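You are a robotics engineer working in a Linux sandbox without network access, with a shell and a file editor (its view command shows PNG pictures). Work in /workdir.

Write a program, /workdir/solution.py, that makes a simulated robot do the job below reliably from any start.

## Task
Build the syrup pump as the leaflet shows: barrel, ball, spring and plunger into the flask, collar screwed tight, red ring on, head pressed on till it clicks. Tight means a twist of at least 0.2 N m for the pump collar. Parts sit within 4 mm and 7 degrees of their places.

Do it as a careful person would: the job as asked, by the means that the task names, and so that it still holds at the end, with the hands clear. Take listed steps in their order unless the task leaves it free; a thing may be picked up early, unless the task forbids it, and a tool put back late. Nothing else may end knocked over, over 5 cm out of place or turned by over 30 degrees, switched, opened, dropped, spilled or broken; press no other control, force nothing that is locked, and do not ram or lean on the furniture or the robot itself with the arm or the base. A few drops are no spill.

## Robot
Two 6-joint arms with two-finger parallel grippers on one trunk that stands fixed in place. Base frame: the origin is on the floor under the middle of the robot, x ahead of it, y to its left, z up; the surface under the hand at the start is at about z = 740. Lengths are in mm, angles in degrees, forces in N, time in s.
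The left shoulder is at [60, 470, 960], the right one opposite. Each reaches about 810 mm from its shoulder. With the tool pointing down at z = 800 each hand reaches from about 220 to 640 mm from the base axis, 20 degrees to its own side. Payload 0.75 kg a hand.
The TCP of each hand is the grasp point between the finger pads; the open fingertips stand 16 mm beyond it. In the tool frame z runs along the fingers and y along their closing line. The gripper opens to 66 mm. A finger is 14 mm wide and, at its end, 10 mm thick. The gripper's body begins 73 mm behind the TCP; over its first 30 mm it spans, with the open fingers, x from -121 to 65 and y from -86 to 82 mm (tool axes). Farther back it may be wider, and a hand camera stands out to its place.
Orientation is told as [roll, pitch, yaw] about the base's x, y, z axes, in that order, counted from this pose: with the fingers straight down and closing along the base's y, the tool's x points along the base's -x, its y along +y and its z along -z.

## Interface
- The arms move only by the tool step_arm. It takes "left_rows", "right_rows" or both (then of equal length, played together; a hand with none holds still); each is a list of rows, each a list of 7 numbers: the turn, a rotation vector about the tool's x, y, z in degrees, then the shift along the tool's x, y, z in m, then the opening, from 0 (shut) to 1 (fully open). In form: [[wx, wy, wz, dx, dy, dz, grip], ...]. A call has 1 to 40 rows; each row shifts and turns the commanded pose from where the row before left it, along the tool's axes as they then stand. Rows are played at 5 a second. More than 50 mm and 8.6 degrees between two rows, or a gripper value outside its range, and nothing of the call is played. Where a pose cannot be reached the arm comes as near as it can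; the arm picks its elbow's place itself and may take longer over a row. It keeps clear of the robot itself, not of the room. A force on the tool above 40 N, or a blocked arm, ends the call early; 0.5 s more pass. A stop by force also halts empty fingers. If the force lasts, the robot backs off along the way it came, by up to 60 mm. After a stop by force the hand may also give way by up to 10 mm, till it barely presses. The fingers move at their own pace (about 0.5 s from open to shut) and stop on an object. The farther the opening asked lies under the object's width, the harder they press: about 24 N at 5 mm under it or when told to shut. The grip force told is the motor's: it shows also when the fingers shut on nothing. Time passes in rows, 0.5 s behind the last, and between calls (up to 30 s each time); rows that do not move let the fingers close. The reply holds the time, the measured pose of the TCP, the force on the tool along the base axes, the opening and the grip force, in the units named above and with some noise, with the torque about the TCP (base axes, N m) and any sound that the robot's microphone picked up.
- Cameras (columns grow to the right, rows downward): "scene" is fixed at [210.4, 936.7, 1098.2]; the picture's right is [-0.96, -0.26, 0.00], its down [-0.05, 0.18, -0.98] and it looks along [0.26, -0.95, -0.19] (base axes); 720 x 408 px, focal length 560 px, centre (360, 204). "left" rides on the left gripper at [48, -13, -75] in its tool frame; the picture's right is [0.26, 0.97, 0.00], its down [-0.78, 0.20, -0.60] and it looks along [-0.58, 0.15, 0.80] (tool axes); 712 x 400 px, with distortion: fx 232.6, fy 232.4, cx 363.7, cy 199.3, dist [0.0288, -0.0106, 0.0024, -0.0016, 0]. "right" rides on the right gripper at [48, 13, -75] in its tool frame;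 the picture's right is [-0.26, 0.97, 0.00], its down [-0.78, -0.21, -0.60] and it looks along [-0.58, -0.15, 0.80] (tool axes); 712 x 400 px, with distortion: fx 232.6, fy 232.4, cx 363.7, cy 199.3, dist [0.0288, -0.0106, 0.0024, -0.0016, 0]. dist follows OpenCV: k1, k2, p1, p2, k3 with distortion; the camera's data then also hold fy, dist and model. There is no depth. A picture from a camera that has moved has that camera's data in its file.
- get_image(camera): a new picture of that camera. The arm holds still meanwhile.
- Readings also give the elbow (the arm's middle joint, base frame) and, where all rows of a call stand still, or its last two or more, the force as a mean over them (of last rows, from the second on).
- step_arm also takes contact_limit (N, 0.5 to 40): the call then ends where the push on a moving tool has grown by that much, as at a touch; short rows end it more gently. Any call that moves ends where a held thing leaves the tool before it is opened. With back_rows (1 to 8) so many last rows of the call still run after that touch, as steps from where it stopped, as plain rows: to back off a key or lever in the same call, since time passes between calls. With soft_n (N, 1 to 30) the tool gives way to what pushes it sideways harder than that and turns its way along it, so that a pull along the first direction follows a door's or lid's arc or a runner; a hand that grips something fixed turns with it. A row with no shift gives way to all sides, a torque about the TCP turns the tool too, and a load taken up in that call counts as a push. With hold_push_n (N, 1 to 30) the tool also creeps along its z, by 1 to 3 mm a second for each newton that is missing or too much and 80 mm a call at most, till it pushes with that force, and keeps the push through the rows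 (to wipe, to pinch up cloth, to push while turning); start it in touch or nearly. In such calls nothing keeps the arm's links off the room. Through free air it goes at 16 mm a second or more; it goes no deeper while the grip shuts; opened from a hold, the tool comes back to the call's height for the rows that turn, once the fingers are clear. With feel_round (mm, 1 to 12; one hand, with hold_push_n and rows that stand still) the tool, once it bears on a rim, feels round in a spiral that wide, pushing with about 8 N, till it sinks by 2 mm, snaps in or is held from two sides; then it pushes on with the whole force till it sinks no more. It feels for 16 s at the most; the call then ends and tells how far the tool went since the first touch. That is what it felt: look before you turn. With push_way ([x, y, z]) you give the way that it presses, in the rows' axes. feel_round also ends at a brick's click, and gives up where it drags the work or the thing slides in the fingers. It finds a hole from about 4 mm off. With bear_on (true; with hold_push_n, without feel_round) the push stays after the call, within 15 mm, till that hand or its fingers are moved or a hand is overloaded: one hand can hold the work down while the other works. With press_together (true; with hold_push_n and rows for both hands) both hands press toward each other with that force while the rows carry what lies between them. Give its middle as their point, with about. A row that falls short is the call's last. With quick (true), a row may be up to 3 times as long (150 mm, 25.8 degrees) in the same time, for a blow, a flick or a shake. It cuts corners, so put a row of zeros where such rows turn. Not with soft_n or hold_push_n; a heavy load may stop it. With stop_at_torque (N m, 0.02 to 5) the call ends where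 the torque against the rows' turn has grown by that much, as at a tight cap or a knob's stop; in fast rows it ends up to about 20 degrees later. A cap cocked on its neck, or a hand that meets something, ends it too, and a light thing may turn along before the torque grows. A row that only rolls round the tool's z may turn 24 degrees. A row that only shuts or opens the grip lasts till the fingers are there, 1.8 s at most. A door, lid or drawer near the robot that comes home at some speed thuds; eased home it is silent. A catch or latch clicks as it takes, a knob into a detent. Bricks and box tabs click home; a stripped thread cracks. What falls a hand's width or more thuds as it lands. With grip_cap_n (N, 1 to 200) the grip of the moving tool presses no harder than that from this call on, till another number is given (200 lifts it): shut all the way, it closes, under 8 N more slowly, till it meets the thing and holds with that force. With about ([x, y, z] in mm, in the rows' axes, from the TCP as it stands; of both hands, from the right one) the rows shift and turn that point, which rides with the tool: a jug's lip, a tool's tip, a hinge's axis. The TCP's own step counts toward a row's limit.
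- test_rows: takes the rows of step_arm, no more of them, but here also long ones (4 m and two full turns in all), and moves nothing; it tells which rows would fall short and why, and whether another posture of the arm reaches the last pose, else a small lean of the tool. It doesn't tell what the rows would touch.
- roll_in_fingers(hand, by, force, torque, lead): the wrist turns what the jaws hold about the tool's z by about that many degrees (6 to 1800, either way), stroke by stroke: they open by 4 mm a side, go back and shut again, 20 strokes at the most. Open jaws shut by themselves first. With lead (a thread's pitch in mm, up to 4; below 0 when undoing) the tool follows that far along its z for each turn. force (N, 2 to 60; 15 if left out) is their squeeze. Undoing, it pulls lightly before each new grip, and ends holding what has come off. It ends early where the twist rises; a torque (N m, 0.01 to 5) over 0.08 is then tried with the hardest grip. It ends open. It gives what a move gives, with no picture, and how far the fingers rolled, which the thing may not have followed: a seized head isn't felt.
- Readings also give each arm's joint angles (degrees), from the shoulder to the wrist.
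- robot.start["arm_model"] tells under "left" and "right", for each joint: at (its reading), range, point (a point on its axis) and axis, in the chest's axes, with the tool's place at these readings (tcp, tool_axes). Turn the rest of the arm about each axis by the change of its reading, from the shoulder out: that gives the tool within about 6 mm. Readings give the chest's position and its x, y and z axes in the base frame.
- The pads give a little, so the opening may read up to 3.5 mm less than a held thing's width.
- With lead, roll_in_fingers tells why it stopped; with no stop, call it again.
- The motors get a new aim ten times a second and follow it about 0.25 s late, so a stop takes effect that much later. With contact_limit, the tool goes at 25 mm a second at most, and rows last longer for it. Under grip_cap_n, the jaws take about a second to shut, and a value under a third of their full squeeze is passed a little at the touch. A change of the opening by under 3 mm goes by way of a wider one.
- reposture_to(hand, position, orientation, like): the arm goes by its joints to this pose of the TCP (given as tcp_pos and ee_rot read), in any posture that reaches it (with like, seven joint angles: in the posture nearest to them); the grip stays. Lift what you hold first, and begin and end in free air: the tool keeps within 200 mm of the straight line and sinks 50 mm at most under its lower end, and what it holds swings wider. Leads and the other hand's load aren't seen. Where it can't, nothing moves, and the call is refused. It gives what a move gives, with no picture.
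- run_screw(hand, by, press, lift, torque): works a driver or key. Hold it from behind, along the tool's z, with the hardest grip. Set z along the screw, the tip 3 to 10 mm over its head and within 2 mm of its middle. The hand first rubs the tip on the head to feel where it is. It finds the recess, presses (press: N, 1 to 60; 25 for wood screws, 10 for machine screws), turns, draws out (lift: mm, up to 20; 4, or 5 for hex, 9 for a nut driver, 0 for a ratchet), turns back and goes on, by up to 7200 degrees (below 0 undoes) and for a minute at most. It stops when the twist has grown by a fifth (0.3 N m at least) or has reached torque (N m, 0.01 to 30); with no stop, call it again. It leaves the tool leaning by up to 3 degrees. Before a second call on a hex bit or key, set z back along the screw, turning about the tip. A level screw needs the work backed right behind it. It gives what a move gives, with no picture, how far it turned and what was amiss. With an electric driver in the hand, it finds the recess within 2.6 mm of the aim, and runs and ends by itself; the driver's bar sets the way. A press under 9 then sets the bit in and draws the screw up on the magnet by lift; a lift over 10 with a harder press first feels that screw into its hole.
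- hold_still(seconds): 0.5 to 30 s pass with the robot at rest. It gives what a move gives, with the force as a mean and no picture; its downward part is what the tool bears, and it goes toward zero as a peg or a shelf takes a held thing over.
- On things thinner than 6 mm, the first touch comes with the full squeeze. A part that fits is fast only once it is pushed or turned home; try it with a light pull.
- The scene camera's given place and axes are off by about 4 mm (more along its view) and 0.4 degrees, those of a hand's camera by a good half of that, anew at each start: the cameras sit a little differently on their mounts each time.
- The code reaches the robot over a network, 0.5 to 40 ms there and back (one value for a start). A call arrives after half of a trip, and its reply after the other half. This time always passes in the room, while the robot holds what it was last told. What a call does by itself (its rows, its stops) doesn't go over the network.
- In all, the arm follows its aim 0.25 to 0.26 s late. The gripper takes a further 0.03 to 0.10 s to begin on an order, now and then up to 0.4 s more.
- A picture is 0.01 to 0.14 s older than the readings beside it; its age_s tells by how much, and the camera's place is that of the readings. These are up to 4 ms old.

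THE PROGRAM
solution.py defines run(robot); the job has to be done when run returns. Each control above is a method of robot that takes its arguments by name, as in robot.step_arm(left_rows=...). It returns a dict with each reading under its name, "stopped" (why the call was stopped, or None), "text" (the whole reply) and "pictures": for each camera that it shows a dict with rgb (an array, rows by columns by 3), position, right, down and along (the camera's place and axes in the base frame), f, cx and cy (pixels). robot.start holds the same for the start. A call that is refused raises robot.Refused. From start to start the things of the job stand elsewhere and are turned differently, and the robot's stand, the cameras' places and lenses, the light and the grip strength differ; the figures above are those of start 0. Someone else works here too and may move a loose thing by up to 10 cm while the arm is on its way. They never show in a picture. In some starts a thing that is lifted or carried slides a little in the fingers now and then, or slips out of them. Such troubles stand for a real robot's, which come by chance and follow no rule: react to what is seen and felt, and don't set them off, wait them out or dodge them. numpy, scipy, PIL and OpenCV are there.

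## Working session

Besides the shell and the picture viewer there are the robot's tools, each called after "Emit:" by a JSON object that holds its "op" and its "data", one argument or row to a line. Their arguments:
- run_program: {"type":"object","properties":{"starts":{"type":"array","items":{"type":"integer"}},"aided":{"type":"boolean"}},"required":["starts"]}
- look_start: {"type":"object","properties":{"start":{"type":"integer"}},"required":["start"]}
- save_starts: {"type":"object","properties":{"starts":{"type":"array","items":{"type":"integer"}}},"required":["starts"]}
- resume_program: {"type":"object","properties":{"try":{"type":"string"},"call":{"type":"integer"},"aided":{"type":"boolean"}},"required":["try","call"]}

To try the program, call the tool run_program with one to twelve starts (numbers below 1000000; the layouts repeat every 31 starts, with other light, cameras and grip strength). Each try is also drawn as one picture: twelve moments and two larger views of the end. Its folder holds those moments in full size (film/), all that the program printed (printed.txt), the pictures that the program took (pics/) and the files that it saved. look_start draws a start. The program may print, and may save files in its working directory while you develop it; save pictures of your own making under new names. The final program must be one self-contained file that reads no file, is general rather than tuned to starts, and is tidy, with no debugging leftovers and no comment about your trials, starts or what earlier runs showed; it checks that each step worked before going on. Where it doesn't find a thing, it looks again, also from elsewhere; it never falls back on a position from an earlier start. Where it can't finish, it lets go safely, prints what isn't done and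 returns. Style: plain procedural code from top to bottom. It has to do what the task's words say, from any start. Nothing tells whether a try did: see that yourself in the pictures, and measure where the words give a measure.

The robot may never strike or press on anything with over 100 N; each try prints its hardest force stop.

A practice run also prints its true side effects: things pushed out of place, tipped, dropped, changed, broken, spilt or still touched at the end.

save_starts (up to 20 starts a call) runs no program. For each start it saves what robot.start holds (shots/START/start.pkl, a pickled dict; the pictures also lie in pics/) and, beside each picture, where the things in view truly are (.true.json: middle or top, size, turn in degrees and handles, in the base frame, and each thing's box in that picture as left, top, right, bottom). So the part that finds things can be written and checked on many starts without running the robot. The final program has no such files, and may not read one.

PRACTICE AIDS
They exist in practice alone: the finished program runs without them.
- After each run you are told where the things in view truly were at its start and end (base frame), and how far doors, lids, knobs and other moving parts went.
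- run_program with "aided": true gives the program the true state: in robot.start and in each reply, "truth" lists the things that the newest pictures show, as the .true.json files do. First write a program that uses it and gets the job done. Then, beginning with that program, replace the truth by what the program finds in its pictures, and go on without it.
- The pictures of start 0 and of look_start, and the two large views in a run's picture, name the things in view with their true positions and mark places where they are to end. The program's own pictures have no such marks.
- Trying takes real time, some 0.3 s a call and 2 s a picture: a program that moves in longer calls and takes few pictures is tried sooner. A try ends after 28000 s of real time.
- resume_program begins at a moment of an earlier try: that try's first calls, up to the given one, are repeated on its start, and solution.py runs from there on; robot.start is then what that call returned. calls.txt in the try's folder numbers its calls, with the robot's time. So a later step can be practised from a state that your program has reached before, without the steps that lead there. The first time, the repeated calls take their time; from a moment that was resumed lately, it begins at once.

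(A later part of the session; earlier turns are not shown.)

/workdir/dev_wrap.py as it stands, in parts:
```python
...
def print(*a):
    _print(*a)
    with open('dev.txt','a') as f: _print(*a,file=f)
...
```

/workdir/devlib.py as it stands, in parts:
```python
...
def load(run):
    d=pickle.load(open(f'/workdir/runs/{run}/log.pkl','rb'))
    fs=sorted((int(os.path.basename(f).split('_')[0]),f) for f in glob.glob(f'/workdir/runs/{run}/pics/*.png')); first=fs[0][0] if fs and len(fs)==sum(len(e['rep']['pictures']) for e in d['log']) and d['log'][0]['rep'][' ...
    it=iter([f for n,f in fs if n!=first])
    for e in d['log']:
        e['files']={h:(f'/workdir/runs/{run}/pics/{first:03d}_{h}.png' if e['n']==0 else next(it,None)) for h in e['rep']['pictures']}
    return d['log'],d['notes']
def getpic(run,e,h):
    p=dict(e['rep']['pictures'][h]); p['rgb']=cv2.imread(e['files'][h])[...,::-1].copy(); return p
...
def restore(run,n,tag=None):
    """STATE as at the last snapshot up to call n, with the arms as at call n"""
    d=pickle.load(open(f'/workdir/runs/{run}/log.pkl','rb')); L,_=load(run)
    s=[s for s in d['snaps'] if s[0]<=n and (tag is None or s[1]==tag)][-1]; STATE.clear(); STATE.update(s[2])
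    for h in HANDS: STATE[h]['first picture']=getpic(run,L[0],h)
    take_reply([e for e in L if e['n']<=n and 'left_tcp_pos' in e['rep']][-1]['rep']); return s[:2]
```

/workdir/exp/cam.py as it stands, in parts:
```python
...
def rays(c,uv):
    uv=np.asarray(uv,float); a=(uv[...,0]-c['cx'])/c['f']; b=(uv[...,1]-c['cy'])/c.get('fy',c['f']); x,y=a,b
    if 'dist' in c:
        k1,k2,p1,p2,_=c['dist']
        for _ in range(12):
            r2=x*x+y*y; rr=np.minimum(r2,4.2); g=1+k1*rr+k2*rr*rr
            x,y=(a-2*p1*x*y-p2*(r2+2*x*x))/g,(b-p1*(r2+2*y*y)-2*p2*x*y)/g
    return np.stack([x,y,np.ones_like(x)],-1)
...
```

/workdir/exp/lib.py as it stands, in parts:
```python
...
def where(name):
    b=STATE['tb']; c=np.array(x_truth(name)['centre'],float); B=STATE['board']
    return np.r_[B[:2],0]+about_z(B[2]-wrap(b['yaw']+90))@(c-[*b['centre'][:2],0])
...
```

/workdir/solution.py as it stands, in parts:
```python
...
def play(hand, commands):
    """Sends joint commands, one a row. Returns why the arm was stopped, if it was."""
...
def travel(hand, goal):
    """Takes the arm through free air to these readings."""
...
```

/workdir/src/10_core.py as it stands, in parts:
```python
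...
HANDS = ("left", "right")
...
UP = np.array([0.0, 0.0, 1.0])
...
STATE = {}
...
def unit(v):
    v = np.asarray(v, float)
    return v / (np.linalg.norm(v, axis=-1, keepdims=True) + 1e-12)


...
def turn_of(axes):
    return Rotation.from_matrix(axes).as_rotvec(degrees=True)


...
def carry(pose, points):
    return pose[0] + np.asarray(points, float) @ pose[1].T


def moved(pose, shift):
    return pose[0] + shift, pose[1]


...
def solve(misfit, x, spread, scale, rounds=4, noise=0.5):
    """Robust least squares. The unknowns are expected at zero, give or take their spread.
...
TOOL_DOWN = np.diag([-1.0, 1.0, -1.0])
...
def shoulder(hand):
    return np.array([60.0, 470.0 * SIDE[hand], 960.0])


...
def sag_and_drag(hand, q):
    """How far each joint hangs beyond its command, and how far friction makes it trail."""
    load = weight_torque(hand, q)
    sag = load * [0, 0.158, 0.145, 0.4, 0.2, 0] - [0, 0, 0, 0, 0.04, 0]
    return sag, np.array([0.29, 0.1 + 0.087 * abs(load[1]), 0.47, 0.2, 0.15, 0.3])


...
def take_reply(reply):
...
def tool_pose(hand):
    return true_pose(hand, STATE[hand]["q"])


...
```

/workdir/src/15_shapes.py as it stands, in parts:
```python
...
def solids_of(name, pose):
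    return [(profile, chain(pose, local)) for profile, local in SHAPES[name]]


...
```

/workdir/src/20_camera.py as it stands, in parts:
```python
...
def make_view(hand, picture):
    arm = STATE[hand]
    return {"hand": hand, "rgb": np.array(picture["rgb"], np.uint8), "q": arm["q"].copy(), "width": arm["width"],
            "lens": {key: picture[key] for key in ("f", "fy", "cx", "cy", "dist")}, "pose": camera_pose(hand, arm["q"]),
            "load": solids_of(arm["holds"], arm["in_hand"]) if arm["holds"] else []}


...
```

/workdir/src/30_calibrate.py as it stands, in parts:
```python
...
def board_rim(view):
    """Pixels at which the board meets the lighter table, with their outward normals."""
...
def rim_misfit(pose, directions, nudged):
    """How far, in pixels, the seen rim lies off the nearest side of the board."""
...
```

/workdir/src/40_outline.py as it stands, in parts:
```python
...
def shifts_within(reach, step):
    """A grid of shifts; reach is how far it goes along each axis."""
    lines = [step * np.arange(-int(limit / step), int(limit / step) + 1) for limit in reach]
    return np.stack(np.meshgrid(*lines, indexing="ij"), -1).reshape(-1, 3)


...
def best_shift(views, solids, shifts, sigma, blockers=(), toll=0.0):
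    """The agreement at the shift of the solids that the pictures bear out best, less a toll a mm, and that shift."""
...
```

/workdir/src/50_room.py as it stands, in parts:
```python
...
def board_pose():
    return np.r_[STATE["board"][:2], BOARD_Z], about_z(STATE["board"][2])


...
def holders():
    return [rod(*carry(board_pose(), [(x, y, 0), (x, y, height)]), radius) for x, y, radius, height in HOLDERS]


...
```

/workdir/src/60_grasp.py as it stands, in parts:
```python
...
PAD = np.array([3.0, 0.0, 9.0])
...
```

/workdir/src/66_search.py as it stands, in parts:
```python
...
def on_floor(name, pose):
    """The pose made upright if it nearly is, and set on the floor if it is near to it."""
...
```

View /workdir/tmp/a.png

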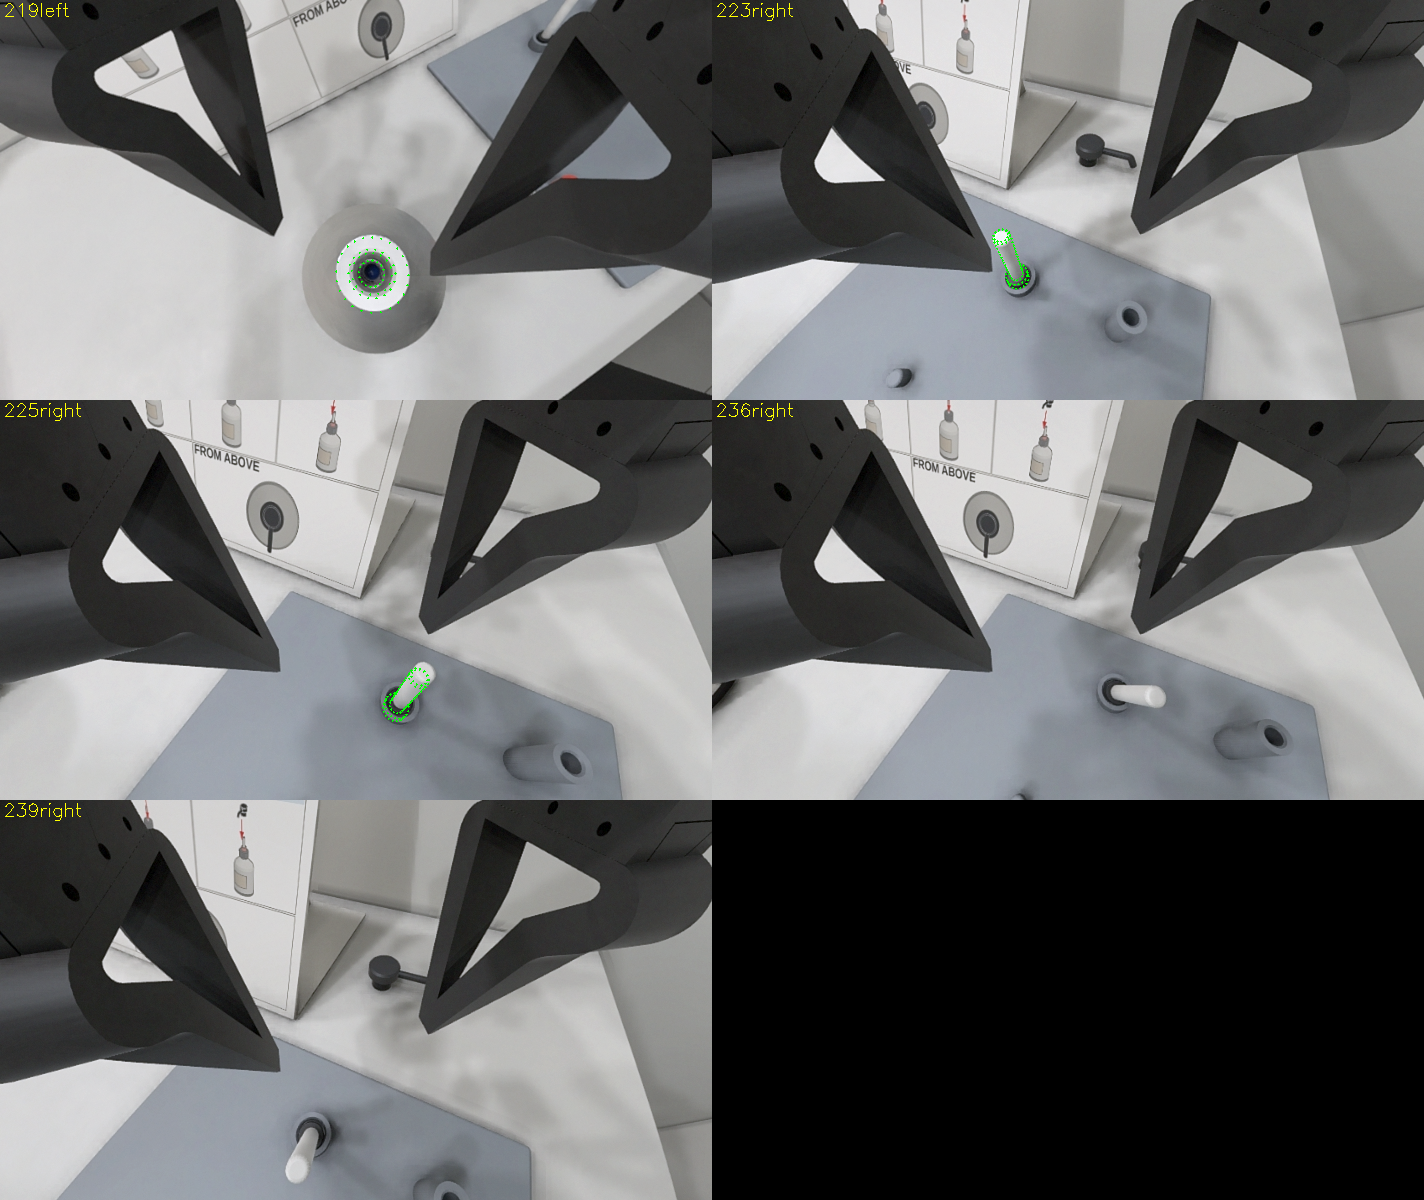

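```bash
cd /workdir; sed -n '1,/== add plunger/p' runs/043_start208/dev.txt | cut -c1-200; cat > tmp/p208.py <<'E'
from devlib import *
run='043_start208'; L,N=load(run)
print(restore(run,225,'sight plunger'))
print({h:(STATE[h]['offsets'],STATE[h]['flex'],STATE[h]['mount']) for h in HANDS}, STATE['board'])
print(STATE['things']['plunger'][0], carry(board_pose(),(105,5,0)))
V=[]
for n in (223,225):
    e=[e for e in L if e['n']==n][0]; take_reply([x for x in L if x['n']<=n and 'left_tcp_pos' in x['rep']][-1]['rep'])
    p=getpic(run,e,'right'); v=make_view('right',p); V.append(v); print(n,v['q'],v['pose'][0],p['position'],p['age_s'], np.array(p['along']), v['pose'][1][:,2])
for k,v in enumerate(V):
    P=STATE['things']['plunger']
    s,sh=best_shift([v],solids_of('plunger',P),shifts_within((10,10,0),.5),1.2); print(k,s,sh)
    s,sh=best_shift([v],solids_of('plunger',P),shifts_within((10,10,8),1),1.2); print(k,s,sh)
    s,sh=best_shift([v],holders(),shifts_within((10,10,0),.5),1.2); print(' holders',k,s,sh)
    pix,nor=board_rim(v); print(' rim',np.percentile(rim_misfit(v['pose'],rays(v,pix),rays(v,pix+nor)),[10,30,50,70,90]))
print(best_shift(V,solids_of('plunger',P),shifts_within((14,14,12),1),1.2))
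for n,t,pose,sol in N:
    if t==225: print(sol[0][1])
take_reply(L[230]['rep']); print(carry(tool_pose('right'),PAD),tool_pose('right')[1])
E
./py tmp/p208.py
```

```text
[50 63s] found {'flask': [384.0, 210.0, 815.0], 'ring': [352.0, -4.0, 755.0], 'ball': [476.0, -259.0, 754.0], 'collar': [453.0, -306.0, 750.0], 'head': [669.0, -128.0, 755.0], 'barrel': [536.0, -179.0
[50 63s] == add barrel
[55 100s] sight barrel moved [-0.26  0.39  0.38] ax [-0.98  0.19  0.06] like 0.49
[55 100s] grip right cost 10.2 gap 23.5 pinch (48, 8) tilt 0
[58 107s] settle left [0.19 1.39 1.55]
[67 116s] load barrel like 0.51 d [ 1.05  0.09 -1.38] lean 86.6>85.1 y 0.3 w 6.7 <err [-9.8  3.8  3.3] tilt 85/85>
[67 116s] took barrel [('right', 6.7, 32.8)]
[67 116s] put down right
[70 132s] load barrel like 0.54 d [ 0.07 -0.07 -0.1 ] lean 85.1>85.2 y 0.3 w 6.7 <err [-9.5  4.   2.2] tilt 86/86>
[73 137s] let go barrel held at [0.53 1.72 1.99] F [-0.8, 0.0, 1.1]
[81 152s] sight barrel moved [6.15 4.36 0.34] ax [-0.73  0.68  0.06] like 0.56
[81 152s] grip left cost 4.0 gap 12.6 pinch (88, 23.5) tilt 15
[85 161s] settle left [ 1.22 -0.82  0.63]
[88 164s] load barrel like 0.50 d [-0.25  0.   -0.61] lean 71.7>71.7 y -0.1 w 23.0 <err [-7.8  1.7  0.8] tilt 86/86>
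[88 164s] took barrel [('left', 23.0, 33.1)]
[88 164s] put on barrel lean 72 angle 225 end 71
[93 172s] load barrel like 0.56 d [-0.05 -0.    0.03] lean 71.7>71.7 y -0.1 w 23.0 <err [-9.  -1.   2.1] tilt 0/0>
[93 172s] pump True d [-1.15 -2.1  -0.33] like 0.60 
[106 190s] load barrel like 0.36 d [-0.04  0.04 -0.25] lean 71.7>71.8 y -0.2 w 23.0 <err [-8.7 -0.3  2. ] tilt 0/0>
[106 190s] let go barrel held at [ 0.94 -0.18 59.33] F [-2.1, 2.0, 5.9]
[114 198s] pump True d [0.78 0.08 1.12] like 0.52 
[114 198s] on pump barrel True at [ 2.59 -0.23 15.86] tilt 1.1 yaw 0.0 like 0.61 <true d[0. 1.] low 15.0 tilt 0 relyaw -167>
the barrel is in place
[114 198s] == add ball
[120 208s] sight ball moved [-0.2   0.62  1.36] ax [ 0. -0.  1.] like 0.46
[120 208s] grip right cost 7.3 gap 17.1 pinch (6, 12) tilt 0
[128 218s] load ball like 0.31 d [-0.84 -0.23 -0.  ] lean 0.1>0.1 y 0.0 w 10.0 <err [-7.3  3.6  0.3] tilt 0/8>
[128 218s] took ball [('right', 10.0, 33.2)]
[128 218s] put down right
[130 224s] load ball like 0.27 d [ 0.93  0.   -0.  ] lean 0.0>-0.0 y 0.0 w 10.0 <err [-8.4  3.1 -1.5] tilt 0/8>
[134 230s] let go ball held at [ 0.93  1.45 -1.61] F [0.6, 1.7, 0.3]
[142 244s] sight ball moved [ 2.45 -0.37 -1.65] ax [0. 0. 1.] like 0.46
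[142 244s] grip left cost 1.6 gap 17.1 pinch (6, 12) tilt 0
[150 254s] load ball like 0.35 d [-1.54  0.39 -0.  ] lean 0.0>0.0 y -0.0 w 9.9 <err [-4.7  1.1 -3.5] tilt 0/18>
[150 254s] took ball [('left', 9.9, 32.4)]
[150 254s] put on ball lean 0 angle 315 end 153
[155 260s] load ball like 0.52 d [ 0.01 -0.   -0.  ] lean 0.0>-0.0 y -0.0 w 9.9 <err [-7.7 -0.6 -4.5] tilt 0/18>
[155 260s] pump True d [-0.89  2.16 -0.5 ] like 0.58 
[159 264s] load ball like 0.26 d [ 0.37 -0.02 -0.  ] lean -0.0>0.0 y 0.0 w 9.9 <err [-7.4  0.6 -4.3] tilt 0/18>
[159 264s] let go ball held at [-0.66  0.42 66.45] F [0.4, 0.3, 2.1]
[164 270s] bore [1.  0.1]
[164 270s] in bore ball True <true d[0. 0.] low 86.0 tilt 28 relyaw -174>
the ball is in place
[164 270s] == add spring
[171 281s] sight spring moved [0.19 0.24 0.  ] ax [-0.  0.  1.] like 0.44
[171 281s] grip right cost 9.2 gap 12.6 pinch (22, 15.2) tilt 10
[179 291s] settle left [0.62 1.3  0.74]
[182 294s] load spring like 0.43 d [-0.15 -0.09 -0.  ] lean -9.4>-9.4 y -0.0 w 14.0 <err [-7.8  3.8 -0.3] tilt 1/1>
[182 294s] took spring [('right', 14.0, 33.0)]
[182 294s] put down right
[184 300s] load spring like 0.54 d [-0.1  -0.09 -0.  ] lean -9.4>-9.4 y 0.0 w 14.0 <err [-8.5  3.9 -1.6] tilt 0/0>
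[188 305s] let go spring held at [ 0.96  1.64 -1.9 ] F [1.0, 2.0, -0.8]
[197 322s] sight spring moved [ 1.22 -0.17  0.  ] ax [-0. -0.  1.] like 0.40
[197 322s] grip left cost 0.1 gap 28.7 pinch (22, 15.2) tilt 0
[204 331s] load spring like 0.39 d [ 0.03 -0.1   0.  ] lean 0.2>0.2 y 0.0 w 14.3 <err [-8.3  1.7 -0.6] tilt 0/0>
[204 331s] took spring [('left', 14.3, 32.7)]
[204 331s] put on spring lean 0 angle 135 end 143
[209 338s] load spring like 0.47 d [-0.91  0.19  0.  ] lean 0.2>0.2 y 0.0 w 14.3 <err [-8.9  1.4 -1.1] tilt 0/0>
[209 338s] pump True d [ 0.22  0.08 -0.  ] like 0.59 
[214 344s] load spring like 0.47 d [0.05 0.05 0.  ] lean 0.2>0.2 y 0.0 w 14.3 <err [-9.5  1.7 -0.9] tilt 0/0>
[214 344s] let go spring held at [ 0.07  0.49 43.8 ] F [2.0, -0.3, 1.5]
[219 350s] bore [1.   0.18]
[219 350s] in bore spring True <true d[0. 1.] low 99.0 tilt 0 relyaw 27>
the spring is in place
[219 350s] == add plunger
(225, 'sight plunger')
{'left': (array([-0.18, -0.65,  0.76,  0.5 ,  1.94, -2.07]), array([0.  , 0.01, 0.15, 0.05, 0.11, 0.  ]), array([-1.05,  1.7 ,  1.11, -0.41, -0.12, -0.1 ])), 'right': (array([-0.57, -0.93,  0.84,  2.6 ,  1.79,  0.65]), array([ 0.  ,  0.05,  0.05, -0.03,  0.01,  0.  ]), array([ 0.34,  2.8 , -2.59,  0.21, -0.01,  0.19]))} [ 403.46 -123.09   -2.68]
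[ 507.31 -122.21  748.  ] [ 508.58 -123.    748.  ]
223 [35.33 46.15 56.73 -2.85 75.03 -3.54] [ 463.14 -175.    939.15] [ 471.3 -174.2  931. ] 0.039 [ 0.59  0.24 -0.77] [ 0.56  0.23 -0.8 ]
225 [41.51 63.88 23.15 -2.85 91.78  2.32] [460.59 -99.44 936.14] [466.7 -98.3 927.9] 0.039 [ 0.58  0.23 -0.78] [ 0.55  0.22 -0.81]
0 0.4466313121062756 [1. 1. 0.]
0 0.4466313121062756 [1 1 0]
 holders 0 0.30901006967126776 [-0.5 -0.5  0. ]
 rim [-40.32  -0.7   -0.09   0.17   0.46]
1 0.5205969239838014 [5.5 2.  0. ]
1 0.5195656463083698 [ 6  2 -1]
 holders 1 0.2960970909348704 [4. 2. 0.]
 rim [-1.18  5.34  5.65  5.93  7.45]
(np.float64(0.39651929088502813), array([ 3,  3, -5]))
(array([ 510.19, -119.11,  744.25]), array([[ 1.  , -0.02, -0.  ],
       [ 0.02,  1.  , -0.  ],
       [ 0.  ,  0.  ,  1.  ]]))
[ 511.55 -118.63  807.67] [[-0.81 -0.59  0.01]
 [-0.59  0.81  0.01]
 [-0.01  0.   -1.  ]]
```

```bash
cd /workdir; cat > tmp/campos.py <<'E'
from devlib import *
rows=[]
for path in sorted(glob.glob('/workdir/runs/04[3]*/log.pkl')+glob.glob('/workdir/runs/03[45]*/log.pkl')):
    run=path.split('/')[-2]; L=pickle.load(open(path,'rb'))['log']; last=None; per={h:[] for h in HANDS}
    for e in L:
        r=e['rep']
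        if 'left_tcp_pos' in r: last=r
        if e['name']=='get_image':
            h=e['kw']['camera']; p=r['pictures'][h]
            ax=Rotation.from_euler("xyz", last[h+"_ee_rot"], degrees=True).as_matrix()@TOOL_DOWN
            loc=(np.array(p['position'])-last[h+'_tcp_pos'])@ax; R=ax.T@np.array([p['right'],p['down'],p['along']]).T
            per[h].append((e['n'],loc,R,last[h+'_joint angles']))
    for h in HANDS:
        m=np.median([x[1] for x in per[h]],0); Rm=Rotation.from_matrix([x[2] for x in per[h]]).mean().as_matrix()
        for n,loc,R,q in per[h]: rows.append((np.linalg.norm(loc-m),np.linalg.norm(turn_of(Rm.T@R)),run,n,h,loc-m,q))
    if run.endswith('208'): print(h,m,Rm)
d=np.array([r[0] for r in rows]); print(len(d),np.percentile(d,[50,90,99,99.9,100]),np.percentile([r[1] for r in rows],[50,90,99,99.9,100]))
for r in sorted(rows,key=lambda r:-r[0])[:25]: print('%.2f %.2f'%r[:2],*r[2:])
print([r for r in rows if r[2].endswith('208') and r[3]==225])
E
./py tmp/campos.py
```

```text
right [ 47.64  13.03 -74.85] [[-0.25 -0.78 -0.58]
 [ 0.97 -0.2  -0.15]
 [-0.   -0.6   0.8 ]]
3762 [0.4  1.02 1.48 1.7  1.82] [0.06 0.12 0.19 0.26 0.33]
1.82 0.05 034_start124 63 left [-1.29  1.24 -0.32] [36.5, 27.9, 0.0, 95.7, -16.2, 40.0, -161.0]
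1.81 0.21 035_start148 319 left [ 1.24 -1.31 -0.19] [40.1, -9.2, 0.0, 123.7, 3.4, 65.5, 163.0]
1.75 0.09 035_start147 522 left [1.46 0.55 0.79] [46.0, 41.9, 0.0, 54.5, 2.0, 83.8, 164.4]
1.73 0.07 034_start132 380 left [-0.15 -1.72  0.03] [27.8, 22.2, 0.0, 83.6, -0.8, 73.5, 155.9]
1.69 0.05 034_start132 357 left [ 0.17 -1.68  0.14] [32.6, 21.9, 0.0, 83.2, -1.0, 74.0, 160.9]
1.69 0.23 043_start207 561 left [-0.91  0.64  1.27] [47.8, 42.8, 0.0, 52.2, -0.3, 83.4, 153.3]
1.65 0.06 043_start209 394 left [ 0.72 -1.48 -0.11] [48.6, 28.8, 0.0, 72.2, 2.2, 79.2, 157.2]
1.63 0.04 035_start147 424 left [ 1.6  -0.25 -0.16] [48.6, 28.7, 0.0, 72.8, 2.3, 78.2, 156.7]
1.63 0.06 035_start147 353 left [ 1.62  0.13 -0.1 ] [48.8, 28.4, 0.0, 72.1, 2.4, 79.2, 157.2]
1.59 0.05 034_start132 108 left [-0.35 -1.3  -0.85] [4.5, 30.7, 0.0, 111.5, 77.8, 92.3, 35.0]
1.59 0.04 035_start140 425 left [1.07 1.17 0.02] [46.6, 31.6, 0.0, 68.0, -0.5, 81.5, 160.4]
1.58 0.11 034_start124 443 right [1.01 1.22 0.  ] [31.5, 59.9, 0.0, 37.4, -7.8, 69.0, -145.1]
1.56 0.17 043_start210 425 left [-1.24  0.89 -0.33] [34.2, 4.2, 0.0, 109.3, 3.2, 66.6, 157.2]
1.56 0.13 035_start154 101 left [-0.73 -1.08 -0.86] [53.1, 52.4, 0.0, 90.6, -105.3, 95.0, -32.3]
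1.56 0.09 034_start132 87 left [-0.25 -1.29 -0.84] [3.5, 27.4, 0.0, 92.4, 79.9, 97.6, 57.2]
1.56 0.08 035_start155 320 left [-1.46 -0.37  0.4 ] [29.4, 42.3, 0.0, 36.9, 0.1, 102.6, 162.0]
1.55 0.10 043_start209 55 right [ 0.59 -1.42 -0.19] [33.1, 53.5, 0.0, 59.6, 0.4, 38.5, 96.3]
1.55 0.07 035_start140 85 left [-0.1   1.37 -0.71] [69.1, 22.3, 0.0, 97.9, -78.3, 94.7, -55.4]
1.54 0.04 034_start132 261 left [ 0.09 -1.54 -0.07] [25.6, 12.4, 0.0, 97.0, -0.8, 69.8, 153.7]
1.54 0.03 035_start147 304 left [ 1.52 -0.28 -0.09] [48.4, 28.4, 0.0, 72.0, 2.4, 79.7, 156.8]
1.54 0.13 035_start148 365 left [ 1.04 -1.06  0.38] [26.4, -17.2, 0.0, 131.5, 3.1, 66.1, 149.5]
1.53 0.09 043_start202 408 left [-0.26 -1.5  -0.11] [46.7, 31.6, 0.0, 67.6, -0.7, 82.1, 160.8]
1.53 0.03 035_start154 112 left [-1.43  0.28 -0.47] [58.1, 55.2, 0.0, 56.7, -17.3, 34.5, -151.4]
1.52 0.04 035_start154 354 left [-1.45  0.37  0.22] [26.0, 29.8, 0.0, 58.3, -1.7, 91.5, 147.9]
1.51 0.13 043_start209 521 left [ 1.35 -0.52 -0.45] [30.9, 50.0, 0.0, 41.1, 16.7, 102.8, -134.3]
[(np.float64(0.3258798376401049), np.float64(0.06876148765747367), '043_start208', 225, 'right', array([-0.17,  0.06, -0.27]), [41.5, 63.7, 0.0, 23.5, -2.8, 91.6, 2.3])]
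```

```bash
cd /workdir; cat > tmp/rimall.py <<'E'
from devlib import *
run=sys.argv[1]; L,N=load(run); restore(run,60)
for h in HANDS: STATE[h]['holds']=None
prev={h:None for h in HANDS}
for e in L:
    r=e['rep']
    if 'left_tcp_pos' in r:
        old={h:STATE[h]['q'].copy() for h in HANDS}; take_reply(r)
        for h in HANDS:
            d=STATE[h]['q']-old[h]
            if prev[h] is None: prev[h]=np.zeros(6)
            prev[h]=np.where(abs(d)>.3,np.sign(d),prev[h])
    if e['name']=='get_image' and e['kw']['camera']==sys.argv[2] and e['n']<int(sys.argv[3]):
        h=e['kw']['camera']; v=make_view(h,getpic(run,e,h)); pix,nor=board_rim(v)
        if len(pix)<20: continue
        a,b=rays(v,pix),rays(v,pix+nor); m=rim_misfit(v['pose'],a,b)
        x,er,_=solve(lambda x: rim_misfit((v['pose'][0]+[x[0],x[1],0],v['pose'][1]),a,b),[0,0],[5,5],2,4)
        print(e['n'],v['q'].round(0),prev[h].astype(int),len(pix),'med %.1f'%np.median(abs(m)),'shift',x.round(1),'left %.1f'%np.median(abs(er)))
E
./py tmp/rimall.py 043_start208 right 300
```

```text
30 [ 60. -25. 134. -40.  62.  18.] [ 1 -1  1 -1 -1  1] 80 med 0.4 shift [0.1 0.7] left 0.3
32 [36. 16. 91. 17. 52. 76.] [-1  1 -1  1 -1  1] 91 med 0.4 shift [ 0.2 -0.5] left 0.1
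34 [ 57.  33.  63. -24.  82.  91.] [ 1  1 -1 -1  1  1] 95 med 0.4 shift [ 0.7 -0.3] left 0.4
36 [ 57.  51.  31. -25.  78.  61.] [ 1  1 -1 -1 -1 -1] 102 med 0.7 shift [0.2 0.4] left 0.6
38 [46. 41. 37.  3. 98.  7.] [-1 -1  1  1  1 -1] 87 med 0.5 shift [0.2 0.2] left 0.5
40 [ 42.  29.  67. -16. 106. -69.] [-1 -1  1 -1  1 -1] 57 med 1.9 shift [-1.   2.5] left 0.5
43 [ 25.   6. 109.  52.  41. -45.] [-1 -1  1  1 -1  1] 78 med 0.5 shift [-0.4  0.8] left 0.4
45 [ 22.   4. 107.  31.  39. -20.] [-1 -1 -1 -1 -1  1] 64 med 0.6 shift [0.1 1.9] left 0.5
47 [ 22.   4. 107.  31.  39. -20.] [-1 -1 -1 -1 -1  1] 58 med 0.4 shift [0.4 1.7] left 0.5
49 [ 22.   4. 107.  31.  39. -20.] [-1 -1 -1 -1 -1  1] 63 med 0.4 shift [0.2 2. ] left 0.5
53 [33. 43. 60. -3. 75. 43.] [ 1  1 -1 -1 -1  1] 135 med 0.7 shift [0.6 0.1] left 0.5
55 [34. 58. 44. -3. 77. 44.] [ 1  1 -1  1  1  1] 142 med 1.5 shift [ 0.8 -0.6] left 0.5
67 [31. 56. 44. -3. 77. 40.] [-1 -1 -1  1  1 -1] 133 med 1.3 shift [0.7 0.2] left 0.4
70 [51. 42. 80. -4. 56. 90.] [ 1 -1  1 -1 -1  1] 162 med 1.9 shift [-0.6 -0.9] left 0.7
118 [ 23.  32.  93.  -3.  53. -14.] [ 1  1 -1 -1 -1 -1] 24 med 0.5 shift [-0.7 -2. ] left 0.1
120 [32. 38. 82. -3. 58. -7.] [ 1  1 -1 -1  1  1] 40 med 0.6 shift [-0.7  0.3] left 0.2
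128 [ 28.  37.  88.  -3.  53. -11.] [-1 -1 -1 -1  1 -1] 24 med 1.6 shift [-1.1 -2.7] left 0.3
130 [65. 41. 81. -3. 56. 25.] [ 1  1 -1 -1  1  1] 76 med 0.8 shift [0.3 0.8] left 0.2
169 [42. 61. 35. -3. 72.  3.] [ 1  1 -1 -1 -1 -1] 113 med 0.7 shift [ 0.5 -0.2] left 0.2
171 [35. 65. 27. -2. 76. -4.] [-1  1 -1  1  1 -1] 64 med 0.9 shift [-0.5 -0.9] left 0.1
182 [39. 60. 41. -2. 67. -1.] [ 1 -1 -1 -1  1  1] 95 med 0.6 shift [0.4 0.2] left 0.2
184 [67. 53. 58. -4. 58.  6.] [ 1 -1  1 -1 -1  1] 27 med 0.6 shift [-4.8 -0.1] left 0.1
223 [35. 46. 57. -3. 75. -4.] [ 1  1 -1 -1 -1 -1] 92 med 0.4 shift [-0.   0.5] left 0.3
225 [42. 64. 23. -3. 92.  2.] [ 1  1 -1 -1  1  1] 96 med 5.7 shift [-5.5 -1.1] left 0.6
236 [42. 56. 38. -3. 84.  5.] [ 1  1 -1 -1  1  1] 88 med 0.4 shift [0.5 0.1] left 0.2
239 [35. 61. 29. -3. 89. -2.] [-1  1 -1  1  1 -1] 73 med 0.8 shift [-0.8 -0.5] left 0.1
242 [45. 54. 32. -3. 92. 89.] [ 1 -1  1  1  1  1] 98 med 0.8 shift [-0.5 -1. ] left 0.4
244 [43. 35. 66. -3. 77. 27.] [-1 -1  1  1 -1 -1] 81 med 0.5 shift [0.3 0.7] left 0.2
246 [ 34.  36.  65.  -3.  77. -57.] [-1  1 -1 -1 -1 -1] 78 med 0.4 shift [-0.8  0.3] left 0.4
248 [  31.   51.   37.   -2.   90. -135.] [-1  1 -1  1  1 -1] 89 med 0.3 shift [-0.1 -0.3] left 0.3
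272 [ 60. -25. 134. -40.  62.  18.] [ 1 -1  1 -1 -1  1] 72 med 0.4 shift [0.2 1.5] left 0.3
274 [36. 16. 91. 17. 52. 76.] [-1  1 -1  1 -1  1] 90 med 0.2 shift [ 0.2 -0. ] left 0.1
276 [ 57.  33.  63. -24.  82.  91.] [ 1  1 -1 -1  1  1] 90 med 0.3 shift [0.1 0.5] left 0.3
278 [ 57.  51.  30. -25.  78.  61.] [ 1  1 -1 -1 -1 -1] 72 med 0.3 shift [-0.2  0. ] left 0.2
280 [46. 41. 38.  3. 98.  7.] [-1 -1  1  1  1 -1] 68 med 0.2 shift [0.  0.3] left 0.2
282 [ 42.  29.  67. -16. 106. -69.] [-1 -1  1 -1  1 -1] 58 med 1.6 shift [-0.7  2.2] left 0.3
285 [ 25.   6. 109.  52.  41. -45.] [-1 -1  1  1 -1  1] 66 med 0.2 shift [-0.2  1.1] left 0.2
287 [ 22.   4. 107.  31.  39. -20.] [-1 -1 -1 -1 -1  1] 53 med 0.4 shift [0.5 1.9] left 0.2
```

```bash
cd /workdir; cat > tmp/rimall2.py <<'E'
from devlib import *
out=[]
for path in sorted(glob.glob('/workdir/runs/043*/log.pkl')+glob.glob('/workdir/runs/03[345]*/log.pkl')):
    run=path.split('/')[-2]; L,N=load(run); restore(run,60)
    for h in HANDS: STATE[h]['holds']=None
    mv={h:(np.zeros(6),0,'') for h in HANDS}
    for i,e in enumerate(L):
        r=e['rep']
        if 'left_tcp_pos' in r:
            old={h:STATE[h]['q'].copy() for h in HANDS}; take_reply(r)
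            for h in HANDS:
                if h+'_rows' in e['kw'] or e['kw'].get('hand')==h: mv[h]=(STATE[h]['q']-old[h],len(e['kw'].get(h+'_rows',[])),e['name'])
        if e['name']=='get_image' and e['n']>50 and STATE[e['kw']['camera']]['width']>60:
            h=e['kw']['camera']; p=getpic(run,e,h); v=make_view(h,p); pix,nor=board_rim(v)
            if len(pix)<60: continue
            a,b=rays(v,pix),rays(v,pix+nor); m=rim_misfit(v['pose'],a,b)
            x,er,_=solve(lambda x: rim_misfit((v['pose'][0]+[x[0],x[1],0],v['pose'][1]),a,b),[0,0],[3,3],2,4)
            nx=L[i+1]; after=None
            if h+'_rows' in nx['kw'] and abs(np.array(nx['kw'][h+'_rows'])[:,:6]).max()<1e-6:
                after=np.delete(np.array(nx['rep'][h+'_joint angles'])-L[i-1]['rep'].get(h+'_joint angles',np.zeros(7)),2)
            out.append(dict(run=run,n=e['n'],h=h,q=v['q'],mv=mv[h],x=x,left=np.median(abs(er)),med=np.median(abs(m)),age=p['age_s'],after=after,cmd=L[i]['cal'][h]['command']))
pickle.dump(out,open('/workdir/tmp/rim2.pkl','wb'))
d=np.array([np.linalg.norm(o['x']) for o in out]); print(len(d),np.percentile(d,[50,90,99,100]))
for o in sorted(out,key=lambda o:-o['med'])[:25]: print(o['run'],o['n'],o['h'][0],o['q'].round(0),'mv',o['mv'][0].round(0),o['mv'][1],'x',o['x'].round(1),'med %.1f left %.1f age %.2f'%(o['med'],o['left'],o['age']),o['after'])
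E
time ./py tmp/rimall2.py
```

```text
954 [ 1.59  3.65  6.3  10.26]
033_start121 55 r [ 37.  29.  99.  -1.  53. -15.] mv [-7.  1. -1. -0.  1. -7.] 4 x [-1.5 -0.2] med 73.1 left 72.7 age 0.07 [ 0.   0.1 -0.2  0.1  0.3 -0.1]
035_start121 55 r [ 37.  29.  98.  -1.  53. -15.] mv [-7.  1. -1. -0.  0. -7.] 4 x [-2.1 -1.6] med 70.3 left 67.1 age 0.09 [ 0.   0.  -0.1  0.   0.2  0. ]
043_start208 79 l [62. 44. 72. -8. 49. 28.] mv [ 44.  56. -40.  -8. -33.   9.] 17 x [-1.5  0.7] med 59.4 left 58.2 age 0.03 None
033_start97 53 r [ 44.  17. 119.  -2.  44.  68.] mv [ 26.  29.   7.  -1. -37.  50.] 10 x [-0.6 -1.1] med 58.5 left 56.5 age 0.03 None
034_start125 464 l [72. 33. 70. -1. 77. 89.] mv [  2.  13. -21.  -0.   8.  62.] 11 x [-0.4  0.3] med 55.1 left 55.6 age 0.05 None
034_start132 53 r [38. 38. 81.  2. 60. 50.] mv [ 20.  50. -31.   2. -21.  32.] 12 x [-0.8  0.6] med 51.1 left 52.0 age 0.03 None
035_start153 53 l [39. 63. 34. 11. 69. 61.] mv [ 21.  75. -78.  10. -12.  43.] 16 x [1.6 0.7] med 25.4 left 23.8 age 0.04 None
033_start97 55 r [ 44.  24. 106.  -1.  49.  68.] mv [ -0.   7. -13.   0.   5.  -1.] 4 x [-0.6 -0.8] med 24.1 left 22.8 age 0.04 [ 0.   0.1 -0.2  0.  -0.1 -0.1]
034_start136 53 l [  66.   51.   57.  -13.   58. -119.] mv [  48.   64.  -55.  -13.  -23. -138.] 30 x [-2.4  0.1] med 19.0 left 15.2 age 0.03 None
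033_start121 75 l [  66.   60.   39.    2.   74. -135.] mv [  48.   72.  -73.    2.   -8. -153.] 31 x [-4.7  2.4] med 9.3 left 4.8 age 0.09 None
034_start132 55 r [44. 48. 62.  2. 69. 56.] mv [  6.  10. -19.  -0.   9.   6.] 5 x [-0.9  0.1] med 8.7 left 8.0 age 0.03 [ 0.   0.1 -0.2  0.  -0.1  0.1]
034_start130 55 l [ 54.  58.  43.   0.  73. -17.] mv [-7.  1. -2.  1.  1. -7.] 4 x [-3.4  0.6] med 7.1 left 2.3 age 0.04 [ 0.   0.1 -0.1  0.2  0.  -0.2]
035_start121 74 l [  66.   60.   39.    2.   74. -135.] mv [  48.   72.  -73.    2.   -8. -153.] 31 x [-3.2  3.3] med 6.7 left 2.8 age 0.07 None
034_start133 78 l [ 61.  49.  62. -14.  46.  26.] mv [ -6. -12.  23.   1. -12.  -5.] 5 x [ 0.6 -0.2] med 6.4 left 5.3 age 0.12 [-0.1 -0.1  0.1  0.   0.   0. ]
033_start71 79 l [ 68.  61.  39. -16.  58.  31.] mv [ 50.  74. -73. -16. -23.  13.] 20 x [-3.2  0.6] med 6.2 left 0.5 age 0.04 None
034_start126 55 l [57. 47. 65. -5. 55. 28.] mv [ -5. -14.  28.   1. -14.  -4.] 5 x [2.  0.5] med 6.0 left 3.5 age 0.03 [-0.1 -0.1  0.2  0.1 -0.2 -0.1]
043_start208 225 r [42. 64. 23. -3. 92.  2.] mv [  6.  18. -34.  -0.  17.   6.] 5 x [-5.5 -1.1] med 5.7 left 0.6 age 0.04 [ 0.   0.3 -1.   0.1  0.   0. ]
033_start115 533 l [60. 68. 21. -1. 89. 12.] mv [ 42.  80. -91.  -1.   8.  -6.] 18 x [-2.9  3.4] med 5.4 left 0.4 age 0.04 None
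043_start209 175 l [  57.   59.   48.  -20.   44. -142.] mv [ 8. -3.  6. -6. -1. 12.] 13 x [-1.5  4.5] med 5.3 left 0.6 age 0.03 [0.1 0.3 0.1 0.  0.2 0.1]
033_start103 53 l [  59.   59.   43.  -17.   66. -129.] mv [  41.   71.  -69.  -17.  -15. -148.] 30 x [-5.2 -1.9] med 5.2 left 0.8 age 0.04 None
035_start121 109 l [69. 58. 47. -6. 48.  6.] mv [ 47.  20. -48. -80. -42. -43.] 32 x [-2.2 -8.2] med 5.0 left 0.7 age 0.07 None
035_start142 53 l [ 48.  60.  39.  17.  63. 128.] mv [ 30.  73. -73.  17. -18. 110.] 17 x [1.8 3.2] med 5.0 left 1.7 age 0.03 None
033_start97 138 l [53. 54. 52. -2. 66. -7.] mv [-8.  1. -2.  1.  1. -8.] 5 x [2.3 3.1] med 4.7 left 0.3 age 0.03 [ 0.   0.6 -1.1  0.1  0.9  0. ]
033_start97 486 l [62. 59. 40. -4. 82. -4.] mv [  20.   31.  -35.    0.    2. -153.] 40 x [-2.3  2.4] med 4.5 left 0.5 age 0.04 None
033_start110 77 l [59. 53. 52. -2. 76. 80.] mv [ 41.  66. -60.  -2.  -5.  61.] 16 x [-2.1  2.2] med 4.5 left 2.8 age 0.10 None
real	0m52.754s
user	0m47.094s
sys	0m5.012s
```

```bash
cd /workdir; cat > tmp/pairs.py <<'E'
from devlib import *
out=[]
for path in sorted(glob.glob('/workdir/runs/043*/log.pkl')+glob.glob('/workdir/runs/03[345]*/log.pkl')):
    run=path.split('/')[-2]; L,N=load(run); restore(run,60)
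    for h in HANDS: STATE[h]['holds']=None
    N=[x for x in N if x[0].startswith('part ')]
    for a,b in zip(N,N[1:]):
        if a[3] is not b[3] and not np.allclose(a[3][0][1][0],b[3][0][1][0]): continue
        if a[1] is None or b[1]-a[1]>4: continue
        name=a[0][5:]; sh=[]; info=[]
        pose=a[3][0][1]; pose=on_floor(name,pose)
        for tag,n,cp,sol in (a,b):
            e=L[n]; h=e['kw']['camera']; last=[x for x in L[:n] if 'left_tcp_pos' in x['rep']]; take_reply(last[-2]['rep']); q0=STATE[h]['q'].copy(); take_reply(last[-1]['rep'])
            v=make_view(h,getpic(run,e,h)); v['pose']=cp
            s,x=best_shift([v],solids_of(name,pose),shifts_within((9,9,0),1),1.5); s,x2=best_shift([v],solids_of(name,moved(pose,x)),shifts_within((1,1,0),.25),1.2)
            sh.append(x+x2); info.append((n,s,v['q'],v['q']-q0,len(last[-1]['kw'].get(h+'_rows',[])),e['cal'][h]['command']+sag_and_drag(h,v['q'])[0]-v['q'],e['rep']['pictures'][h]['age_s']))
        nx=L[b[1]+1]; after=None
        if h+'_rows' in nx['kw'] and abs(np.array(nx['kw'][h+'_rows'])[:,:6]).max()<1e-6:
            after=np.delete(np.array(nx['rep'][h+'_joint angles'])-last[-1]['rep'][h+'_joint angles'],2)
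        rad=unit((pose[0]-shoulder(h))*[1,1,0]); d=sh[1]-sh[0]
        out.append(dict(run=run,name=name,h=h,d=np.array([d@rad,d@np.cross(UP,rad)]),info=info,after=after))
pickle.dump(out,open('/workdir/tmp/pairs.pkl','wb'))
E
time ./py tmp/pairs.py; cat > tmp/pairs2.py <<'E'
from devlib import *
out=pickle.load(open('/workdir/tmp/pairs.pkl','rb'))
out=[o for o in out if o['name']!='barrel']
d=np.array([np.linalg.norm(o['d']) for o in out]); print(len(d),np.percentile(d,[50,90,99,100]))
for o in sorted(out,key=lambda o:-np.linalg.norm(o['d']))[:16]:
    i=o['info'][1]; print(o['run'],o['name'],o['h'][0],'d',o['d'].round(1),'s %.2f %.2f'%(o['info'][0][1],i[1]),i[0],'q',i[2].round(0).astype(int),'mv',i[3].round(0).astype(int),i[4],'lag',i[5].round(1),i[6],o['after'])
print()
for o in sorted([o for o in out if o['after'] is not None],key=lambda o:-abs(o['after']).max())[:12]:
    i=o['info'][1]; print(o['run'],o['name'],o['h'][0],'d',o['d'].round(1),'s %.2f %.2f'%(o['info'][0][1],i[1]),i[0],'q',i[2].round(0).astype(int),'mv',i[3].round(0).astype(int),i[4],'lag',i[5].round(1),i[6],o['after'])
E
./py tmp/pairs2.py
```

```text
421 [ 0.9   1.95  6.35 14.02]
033_start100 spring r d [-5.2 13. ] s 0.20 0.26 153 q [54 40 89 28 76 46] mv [ 9 -2  4  4 -5  5] 5 lag [ 0.3 -0.6  0.2  0.5 -0.1  0.3] 0.035 [ 0.1  0.   0.1  0.  -0.1  0.1]
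034_start133 ring l d [  1.4 -12.8] s 0.54 0.11 509 q [56 60 42 -3 85 -9] mv [ 7 -3  9  1 -7  7] 5 lag [ 0.5 -1.2  0.9  0.1 -0.4  0.5] 0.131 [ 0.1 -0.1  0.   0.   0.   0.2]
033_start103 spring r d [ 5.2 -8.6] s 0.17 0.24 119 q [49 44 81 21 86 31] mv [  2  11 -21   0   9   5] 5 lag [ 0.4  1.2 -1.   0.1  0.5  0.5] 0.018 [ 0.   0.3 -0.6 -0.1  0.3  0.5]
033_start110 spring r d [5.8 3.3] s 0.24 0.22 145 q [ 25  22 129  85  33  48] mv [  1   7 -15 -11   0  14] 4 lag [ 0.5  0.3 -0.1  0.7 -0.4 -0.3] 0.087 [ 0.1  0.1  0.   0.6  0.  -0.4]
033_start107 spring r d [4.9 4.3] s 0.21 0.21 147 q [ 35  21 128  79  29  65] mv [12  4 -8  2 -5 10] 5 lag [ 0.6  0.5 -0.7 -0.7 -0.2  1.3] 0.034 [ 0.   0.2 -0.3 -0.4 -0.1  0.8]
033_start97 spring r d [4.1 4. ] s 0.22 0.30 170 q [ 22  15 140  63  39  50] mv [17  2 -3 11 -6  8] 8 lag [-0.   0.5  0.4 -0.4  0.1  0.1] 0.049 [ 0.   0.   0.1  0.  -0.1  0. ]
033_start89 spring r d [ 3.5 -4.3] s 0.21 0.18 143 q [ 29  21 128  29  61  24] mv [ 2 -8 17  3 -8 -2] 5 lag [ 0.5 -0.6  0.5  0.  -0.   0. ] 0.054 [ 0.  -0.1  0.   0.   0.   0. ]
043_start208 plunger r d [ 4.5 -1.9] s 0.45 0.52 225 q [42 64 23 -3 92  2] mv [  6  18 -34   0  17   6] 5 lag [ 0.1  0.8 -0.9  0.5  0.1  0.3] 0.039 [ 0.   0.3 -1.   0.1  0.   0. ]
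043_start203 spring r d [ 1.2 -4.1] s 0.27 0.21 165 q [ 27  34 102  47  54  53] mv [10 -1  3  4 -6  5] 5 lag [ 0.1 -0.8  0.3  0.1  0.2  0.2] 0.057 [0.1 0.  0.  0.  0.2 0. ]
043_start200 spring l d [-2.5  3.1] s 0.23 0.21 144 q [ 67  62  49  33  31 -42] mv [ 7  1 -2 -8 -3 12] 5 lag [ 0.2  1.3 -1.1 -0.1 -0.3  0.4] 0.048 [ 0.1  0.1 -0.1  0.2 -0.1  0. ]
034_start130 head l d [-3.   1.3] s 0.37 0.30 471 q [55 36 84 -2 49 -1] mv [-6 -9 17  2 -9 -7] 5 lag [-0.2 -0.8  0.  -0.   0.5 -0.2] 0.022 [-0.1 -0.1  0.1  0.2  0.1 -0.4]
043_start201 head r d [-0.7 -3.2] s 0.47 0.44 414 q [ 43  64  42 -32  38  50] mv [  7   9 -17   2  10   1] 5 lag [ 0.3  1.2 -1.1  0.2  0.4  0. ] 0.043 [ 0.1  0.5 -1.  -0.1  0.4  0.1]
035_start142 plunger l d [ 3.2 -0.1] s 0.35 0.35 174 q [53 58 41 -3 40  8] mv [  6   7 -14  -7   7  10] 4 lag [ 0.1  1.2 -1.1  0.3  0.3  0. ] 0.045 [ 0.1  0.3 -0.8  0.1  0.7  0. ]
043_start208 spring r d [ 3.  -0.2] s 0.31 0.35 171 q [35 65 27 -2 76 -4] mv [-7  4 -9  2  4 -7] 5 lag [-0.3  1.  -0.5 -0.   0.2 -0.3] 0.021 [ 0.   0.   0.1  0.  -0.1  0. ]
035_start121 ball l d [2.1 2.1] s 0.39 0.41 111 q [63 56 51 -2 47 -3] mv [-7 -2  4  4 -2 -9] 4 lag [-0.2 -0.7  0.1 -0.1  0.2  0.2] 0.1 [ 0.   0.   0.1 -0.4  0.2  0.2]
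043_start209 spring l d [0.7 2.7] s 0.33 0.43 175 q [  57   59   48  -20   44 -142] mv [ 8 -3  6 -6 -1 12] 13 lag [ 0.3  1.   0.2 -0.1  0.3  0.1] 0.032 [0.1 0.3 0.1 0.  0.2 0.1]

034_start124 plunger l d [0.4 1.4] s 0.47 0.39 173 q [46 65 27 -1 55  5] mv [  7   7 -13  -5   6   9] 5 lag [ 0.5  1.9 -2.6 -0.3  1.2  0.6] 0.038 [ 0.   0.9 -2.  -0.1  1.2  0.1]
035_start147 head r d [-0.4 -1.8] s 0.45 0.41 465 q [31 66 25  4 91 23] mv [  7  10 -19   0   9   7] 5 lag [ 0.1  0.2  1.   0.1 -0.8 -0.1] 0.041 [ 0.   1.  -2.   0.3  1.1  0.1]
034_start130 spring r d [-1.   1.1] s 0.34 0.38 126 q [ 34  67  22   4  88 -53] mv [ -6  18 -35  -1  18  -5] 8 lag [-0.3  1.2 -0.7  0.1  0.  -0.1] 0.034 [ 0.   0.9 -1.8  0.2  0.9  0.1]
043_start209 plunger r d [-1.2 -2.3] s 0.43 0.51 207 q [40 61 29  4 88  1] mv [  7  11 -22  -1  11   7] 5 lag [ 0.2  1.3 -1.5  0.   0.5 -0. ] 0.044 [ 0.   0.9 -1.8 -0.1  1.1  0. ]
043_start200 ball l d [-0.2  0.9] s 0.41 0.42 115 q [ 68  67  27  15  71 -41] mv [ 7  3 -6 -2  1  8] 5 lag [ 0.2  1.3 -1.5 -0.1  0.8  0.3] 0.027 [ 0.   0.8 -1.5  0.   0.9  0. ]
043_start201 spring l d [-0.1  0.9] s 0.21 0.32 127 q [62 65 29 -2 65 -3] mv [ -7   5 -11   3   5  -8] 5 lag [-0.3  1.2 -1.   0.   0.5 -0.3] 0.024 [ 0.   0.7 -1.5  0.   1.   0. ]
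034_start137 plunger l d [-0.7  0.3] s 0.33 0.47 154 q [49 55 44  3 50 -5] mv [-7 -3  6  5 -3 -9] 5 lag [-0.2 -1.2  1.1 -0.1 -0.7 -0.1] 0.127 [-0.1 -0.7  1.4  0.  -1.2 -0.2]
034_start139 head r d [ 0.3 -1.7] s 0.52 0.46 409 q [ 42  67  34 -22  44  38] mv [  7  10 -20  -1  11   3] 5 lag [ 0.4  1.5 -1.6 -0.   0.6 -0.1] 0.107 [ 0.   0.5 -1.4  0.   1.3  0. ]
035_start148 collar r d [-0.5 -1.5] s 0.42 0.37 260 q [40 64 33 -3 87 61] mv [  6  14 -28   0  14   7] 5 lag [ 0.3  1.3 -1.3  0.3  0.5  0.2] 0.018 [ 0.   0.6 -1.2  0.1  0.7  0. ]
043_start210 spring l d [-0.  -0.4] s 0.24 0.26 152 q [48 69 21 -9 74 40] mv [  4  23 -45   1  22  -1] 5 lag [ 0.3  0.2  1.   0.2 -0.7 -0.4] 0.026 [ 0.   0.3  1.2  0.2 -1.2 -0.6]
033_start121 ball l d [0.9 1.3] s 0.36 0.40 194 q [63 56 51 -1 47 -3] mv [ -7   3  -6   4   3 -10] 5 lag [-0.2  1.  -1.  -0.4  0.4  0.2] 0.083 [ 0.   0.5 -1.1 -0.2  1.   0. ]
033_start97 ball l d [ 0.4 -0.3] s 0.35 0.36 138 q [53 54 52 -2 66 -7] mv [-8  1 -2  1  1 -8] 5 lag [-0.3  1.4 -1.5  0.4  0.9 -0.2] 0.028 [ 0.   0.6 -1.1  0.1  0.9  0. ]
real	1m30.124s
user	1m15.818s
sys	0m14.070s
```

```bash
cd /workdir; cat > exp/still.py <<'E'

def _resume(robot):
    d=_pickle.load(open('/workdir/runs/043_start208/log.pkl','rb'))
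    s=[s for s in d['snaps'] if s[1]=='sight plunger'][0]
    STATE.clear(); STATE.update(s[2]); STATE['robot']=robot
    take_reply(robot.start)
    P=STATE['things']['plunger']
    def one(t,p):
        v=make_view('right',p); pix,nor=board_rim(v); a,b=rays(v,pix),rays(v,pix+nor)
        x,er,_=solve(lambda x: rim_misfit((v['pose'][0]+[x[0],x[1],0],v['pose'][1]),a,b),[0,0],[5,5],2,4)
        print(t,STATE['reply']['time'],v['q'],p['position'],p['along'],p['age_s'],'rim',x,'plunger',best_shift([v],solids_of('plunger',P),shifts_within((10,10,0),.5),1.2)[1])
    ps=[robot.get_image(camera='right')['pictures']['right'] for _ in range(2)]
    for p in ps: one('at once',p)
    for k in range(3):
        play('right',[STATE['right']['command']]); one('held',robot.get_image(camera='right')['pictures']['right'])
    q=STATE['right']['q'].copy()
    for k in range(3):
        travel('right',np.array([35.33,46.15,56.73,-2.85,75.03,-3.54])); travel('right',q+[0,.1,-.2,0,0,0]*np.array(k)); one('again',robot.get_image(camera='right')['pictures']['right'])
        play('right',[STATE['right']['command']]); one('held',robot.get_image(camera='right')['pictures']['right'])
E
cat src/*.py dev_wrap.py exp/still.py > solution.py
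```

```text
(no output)
```

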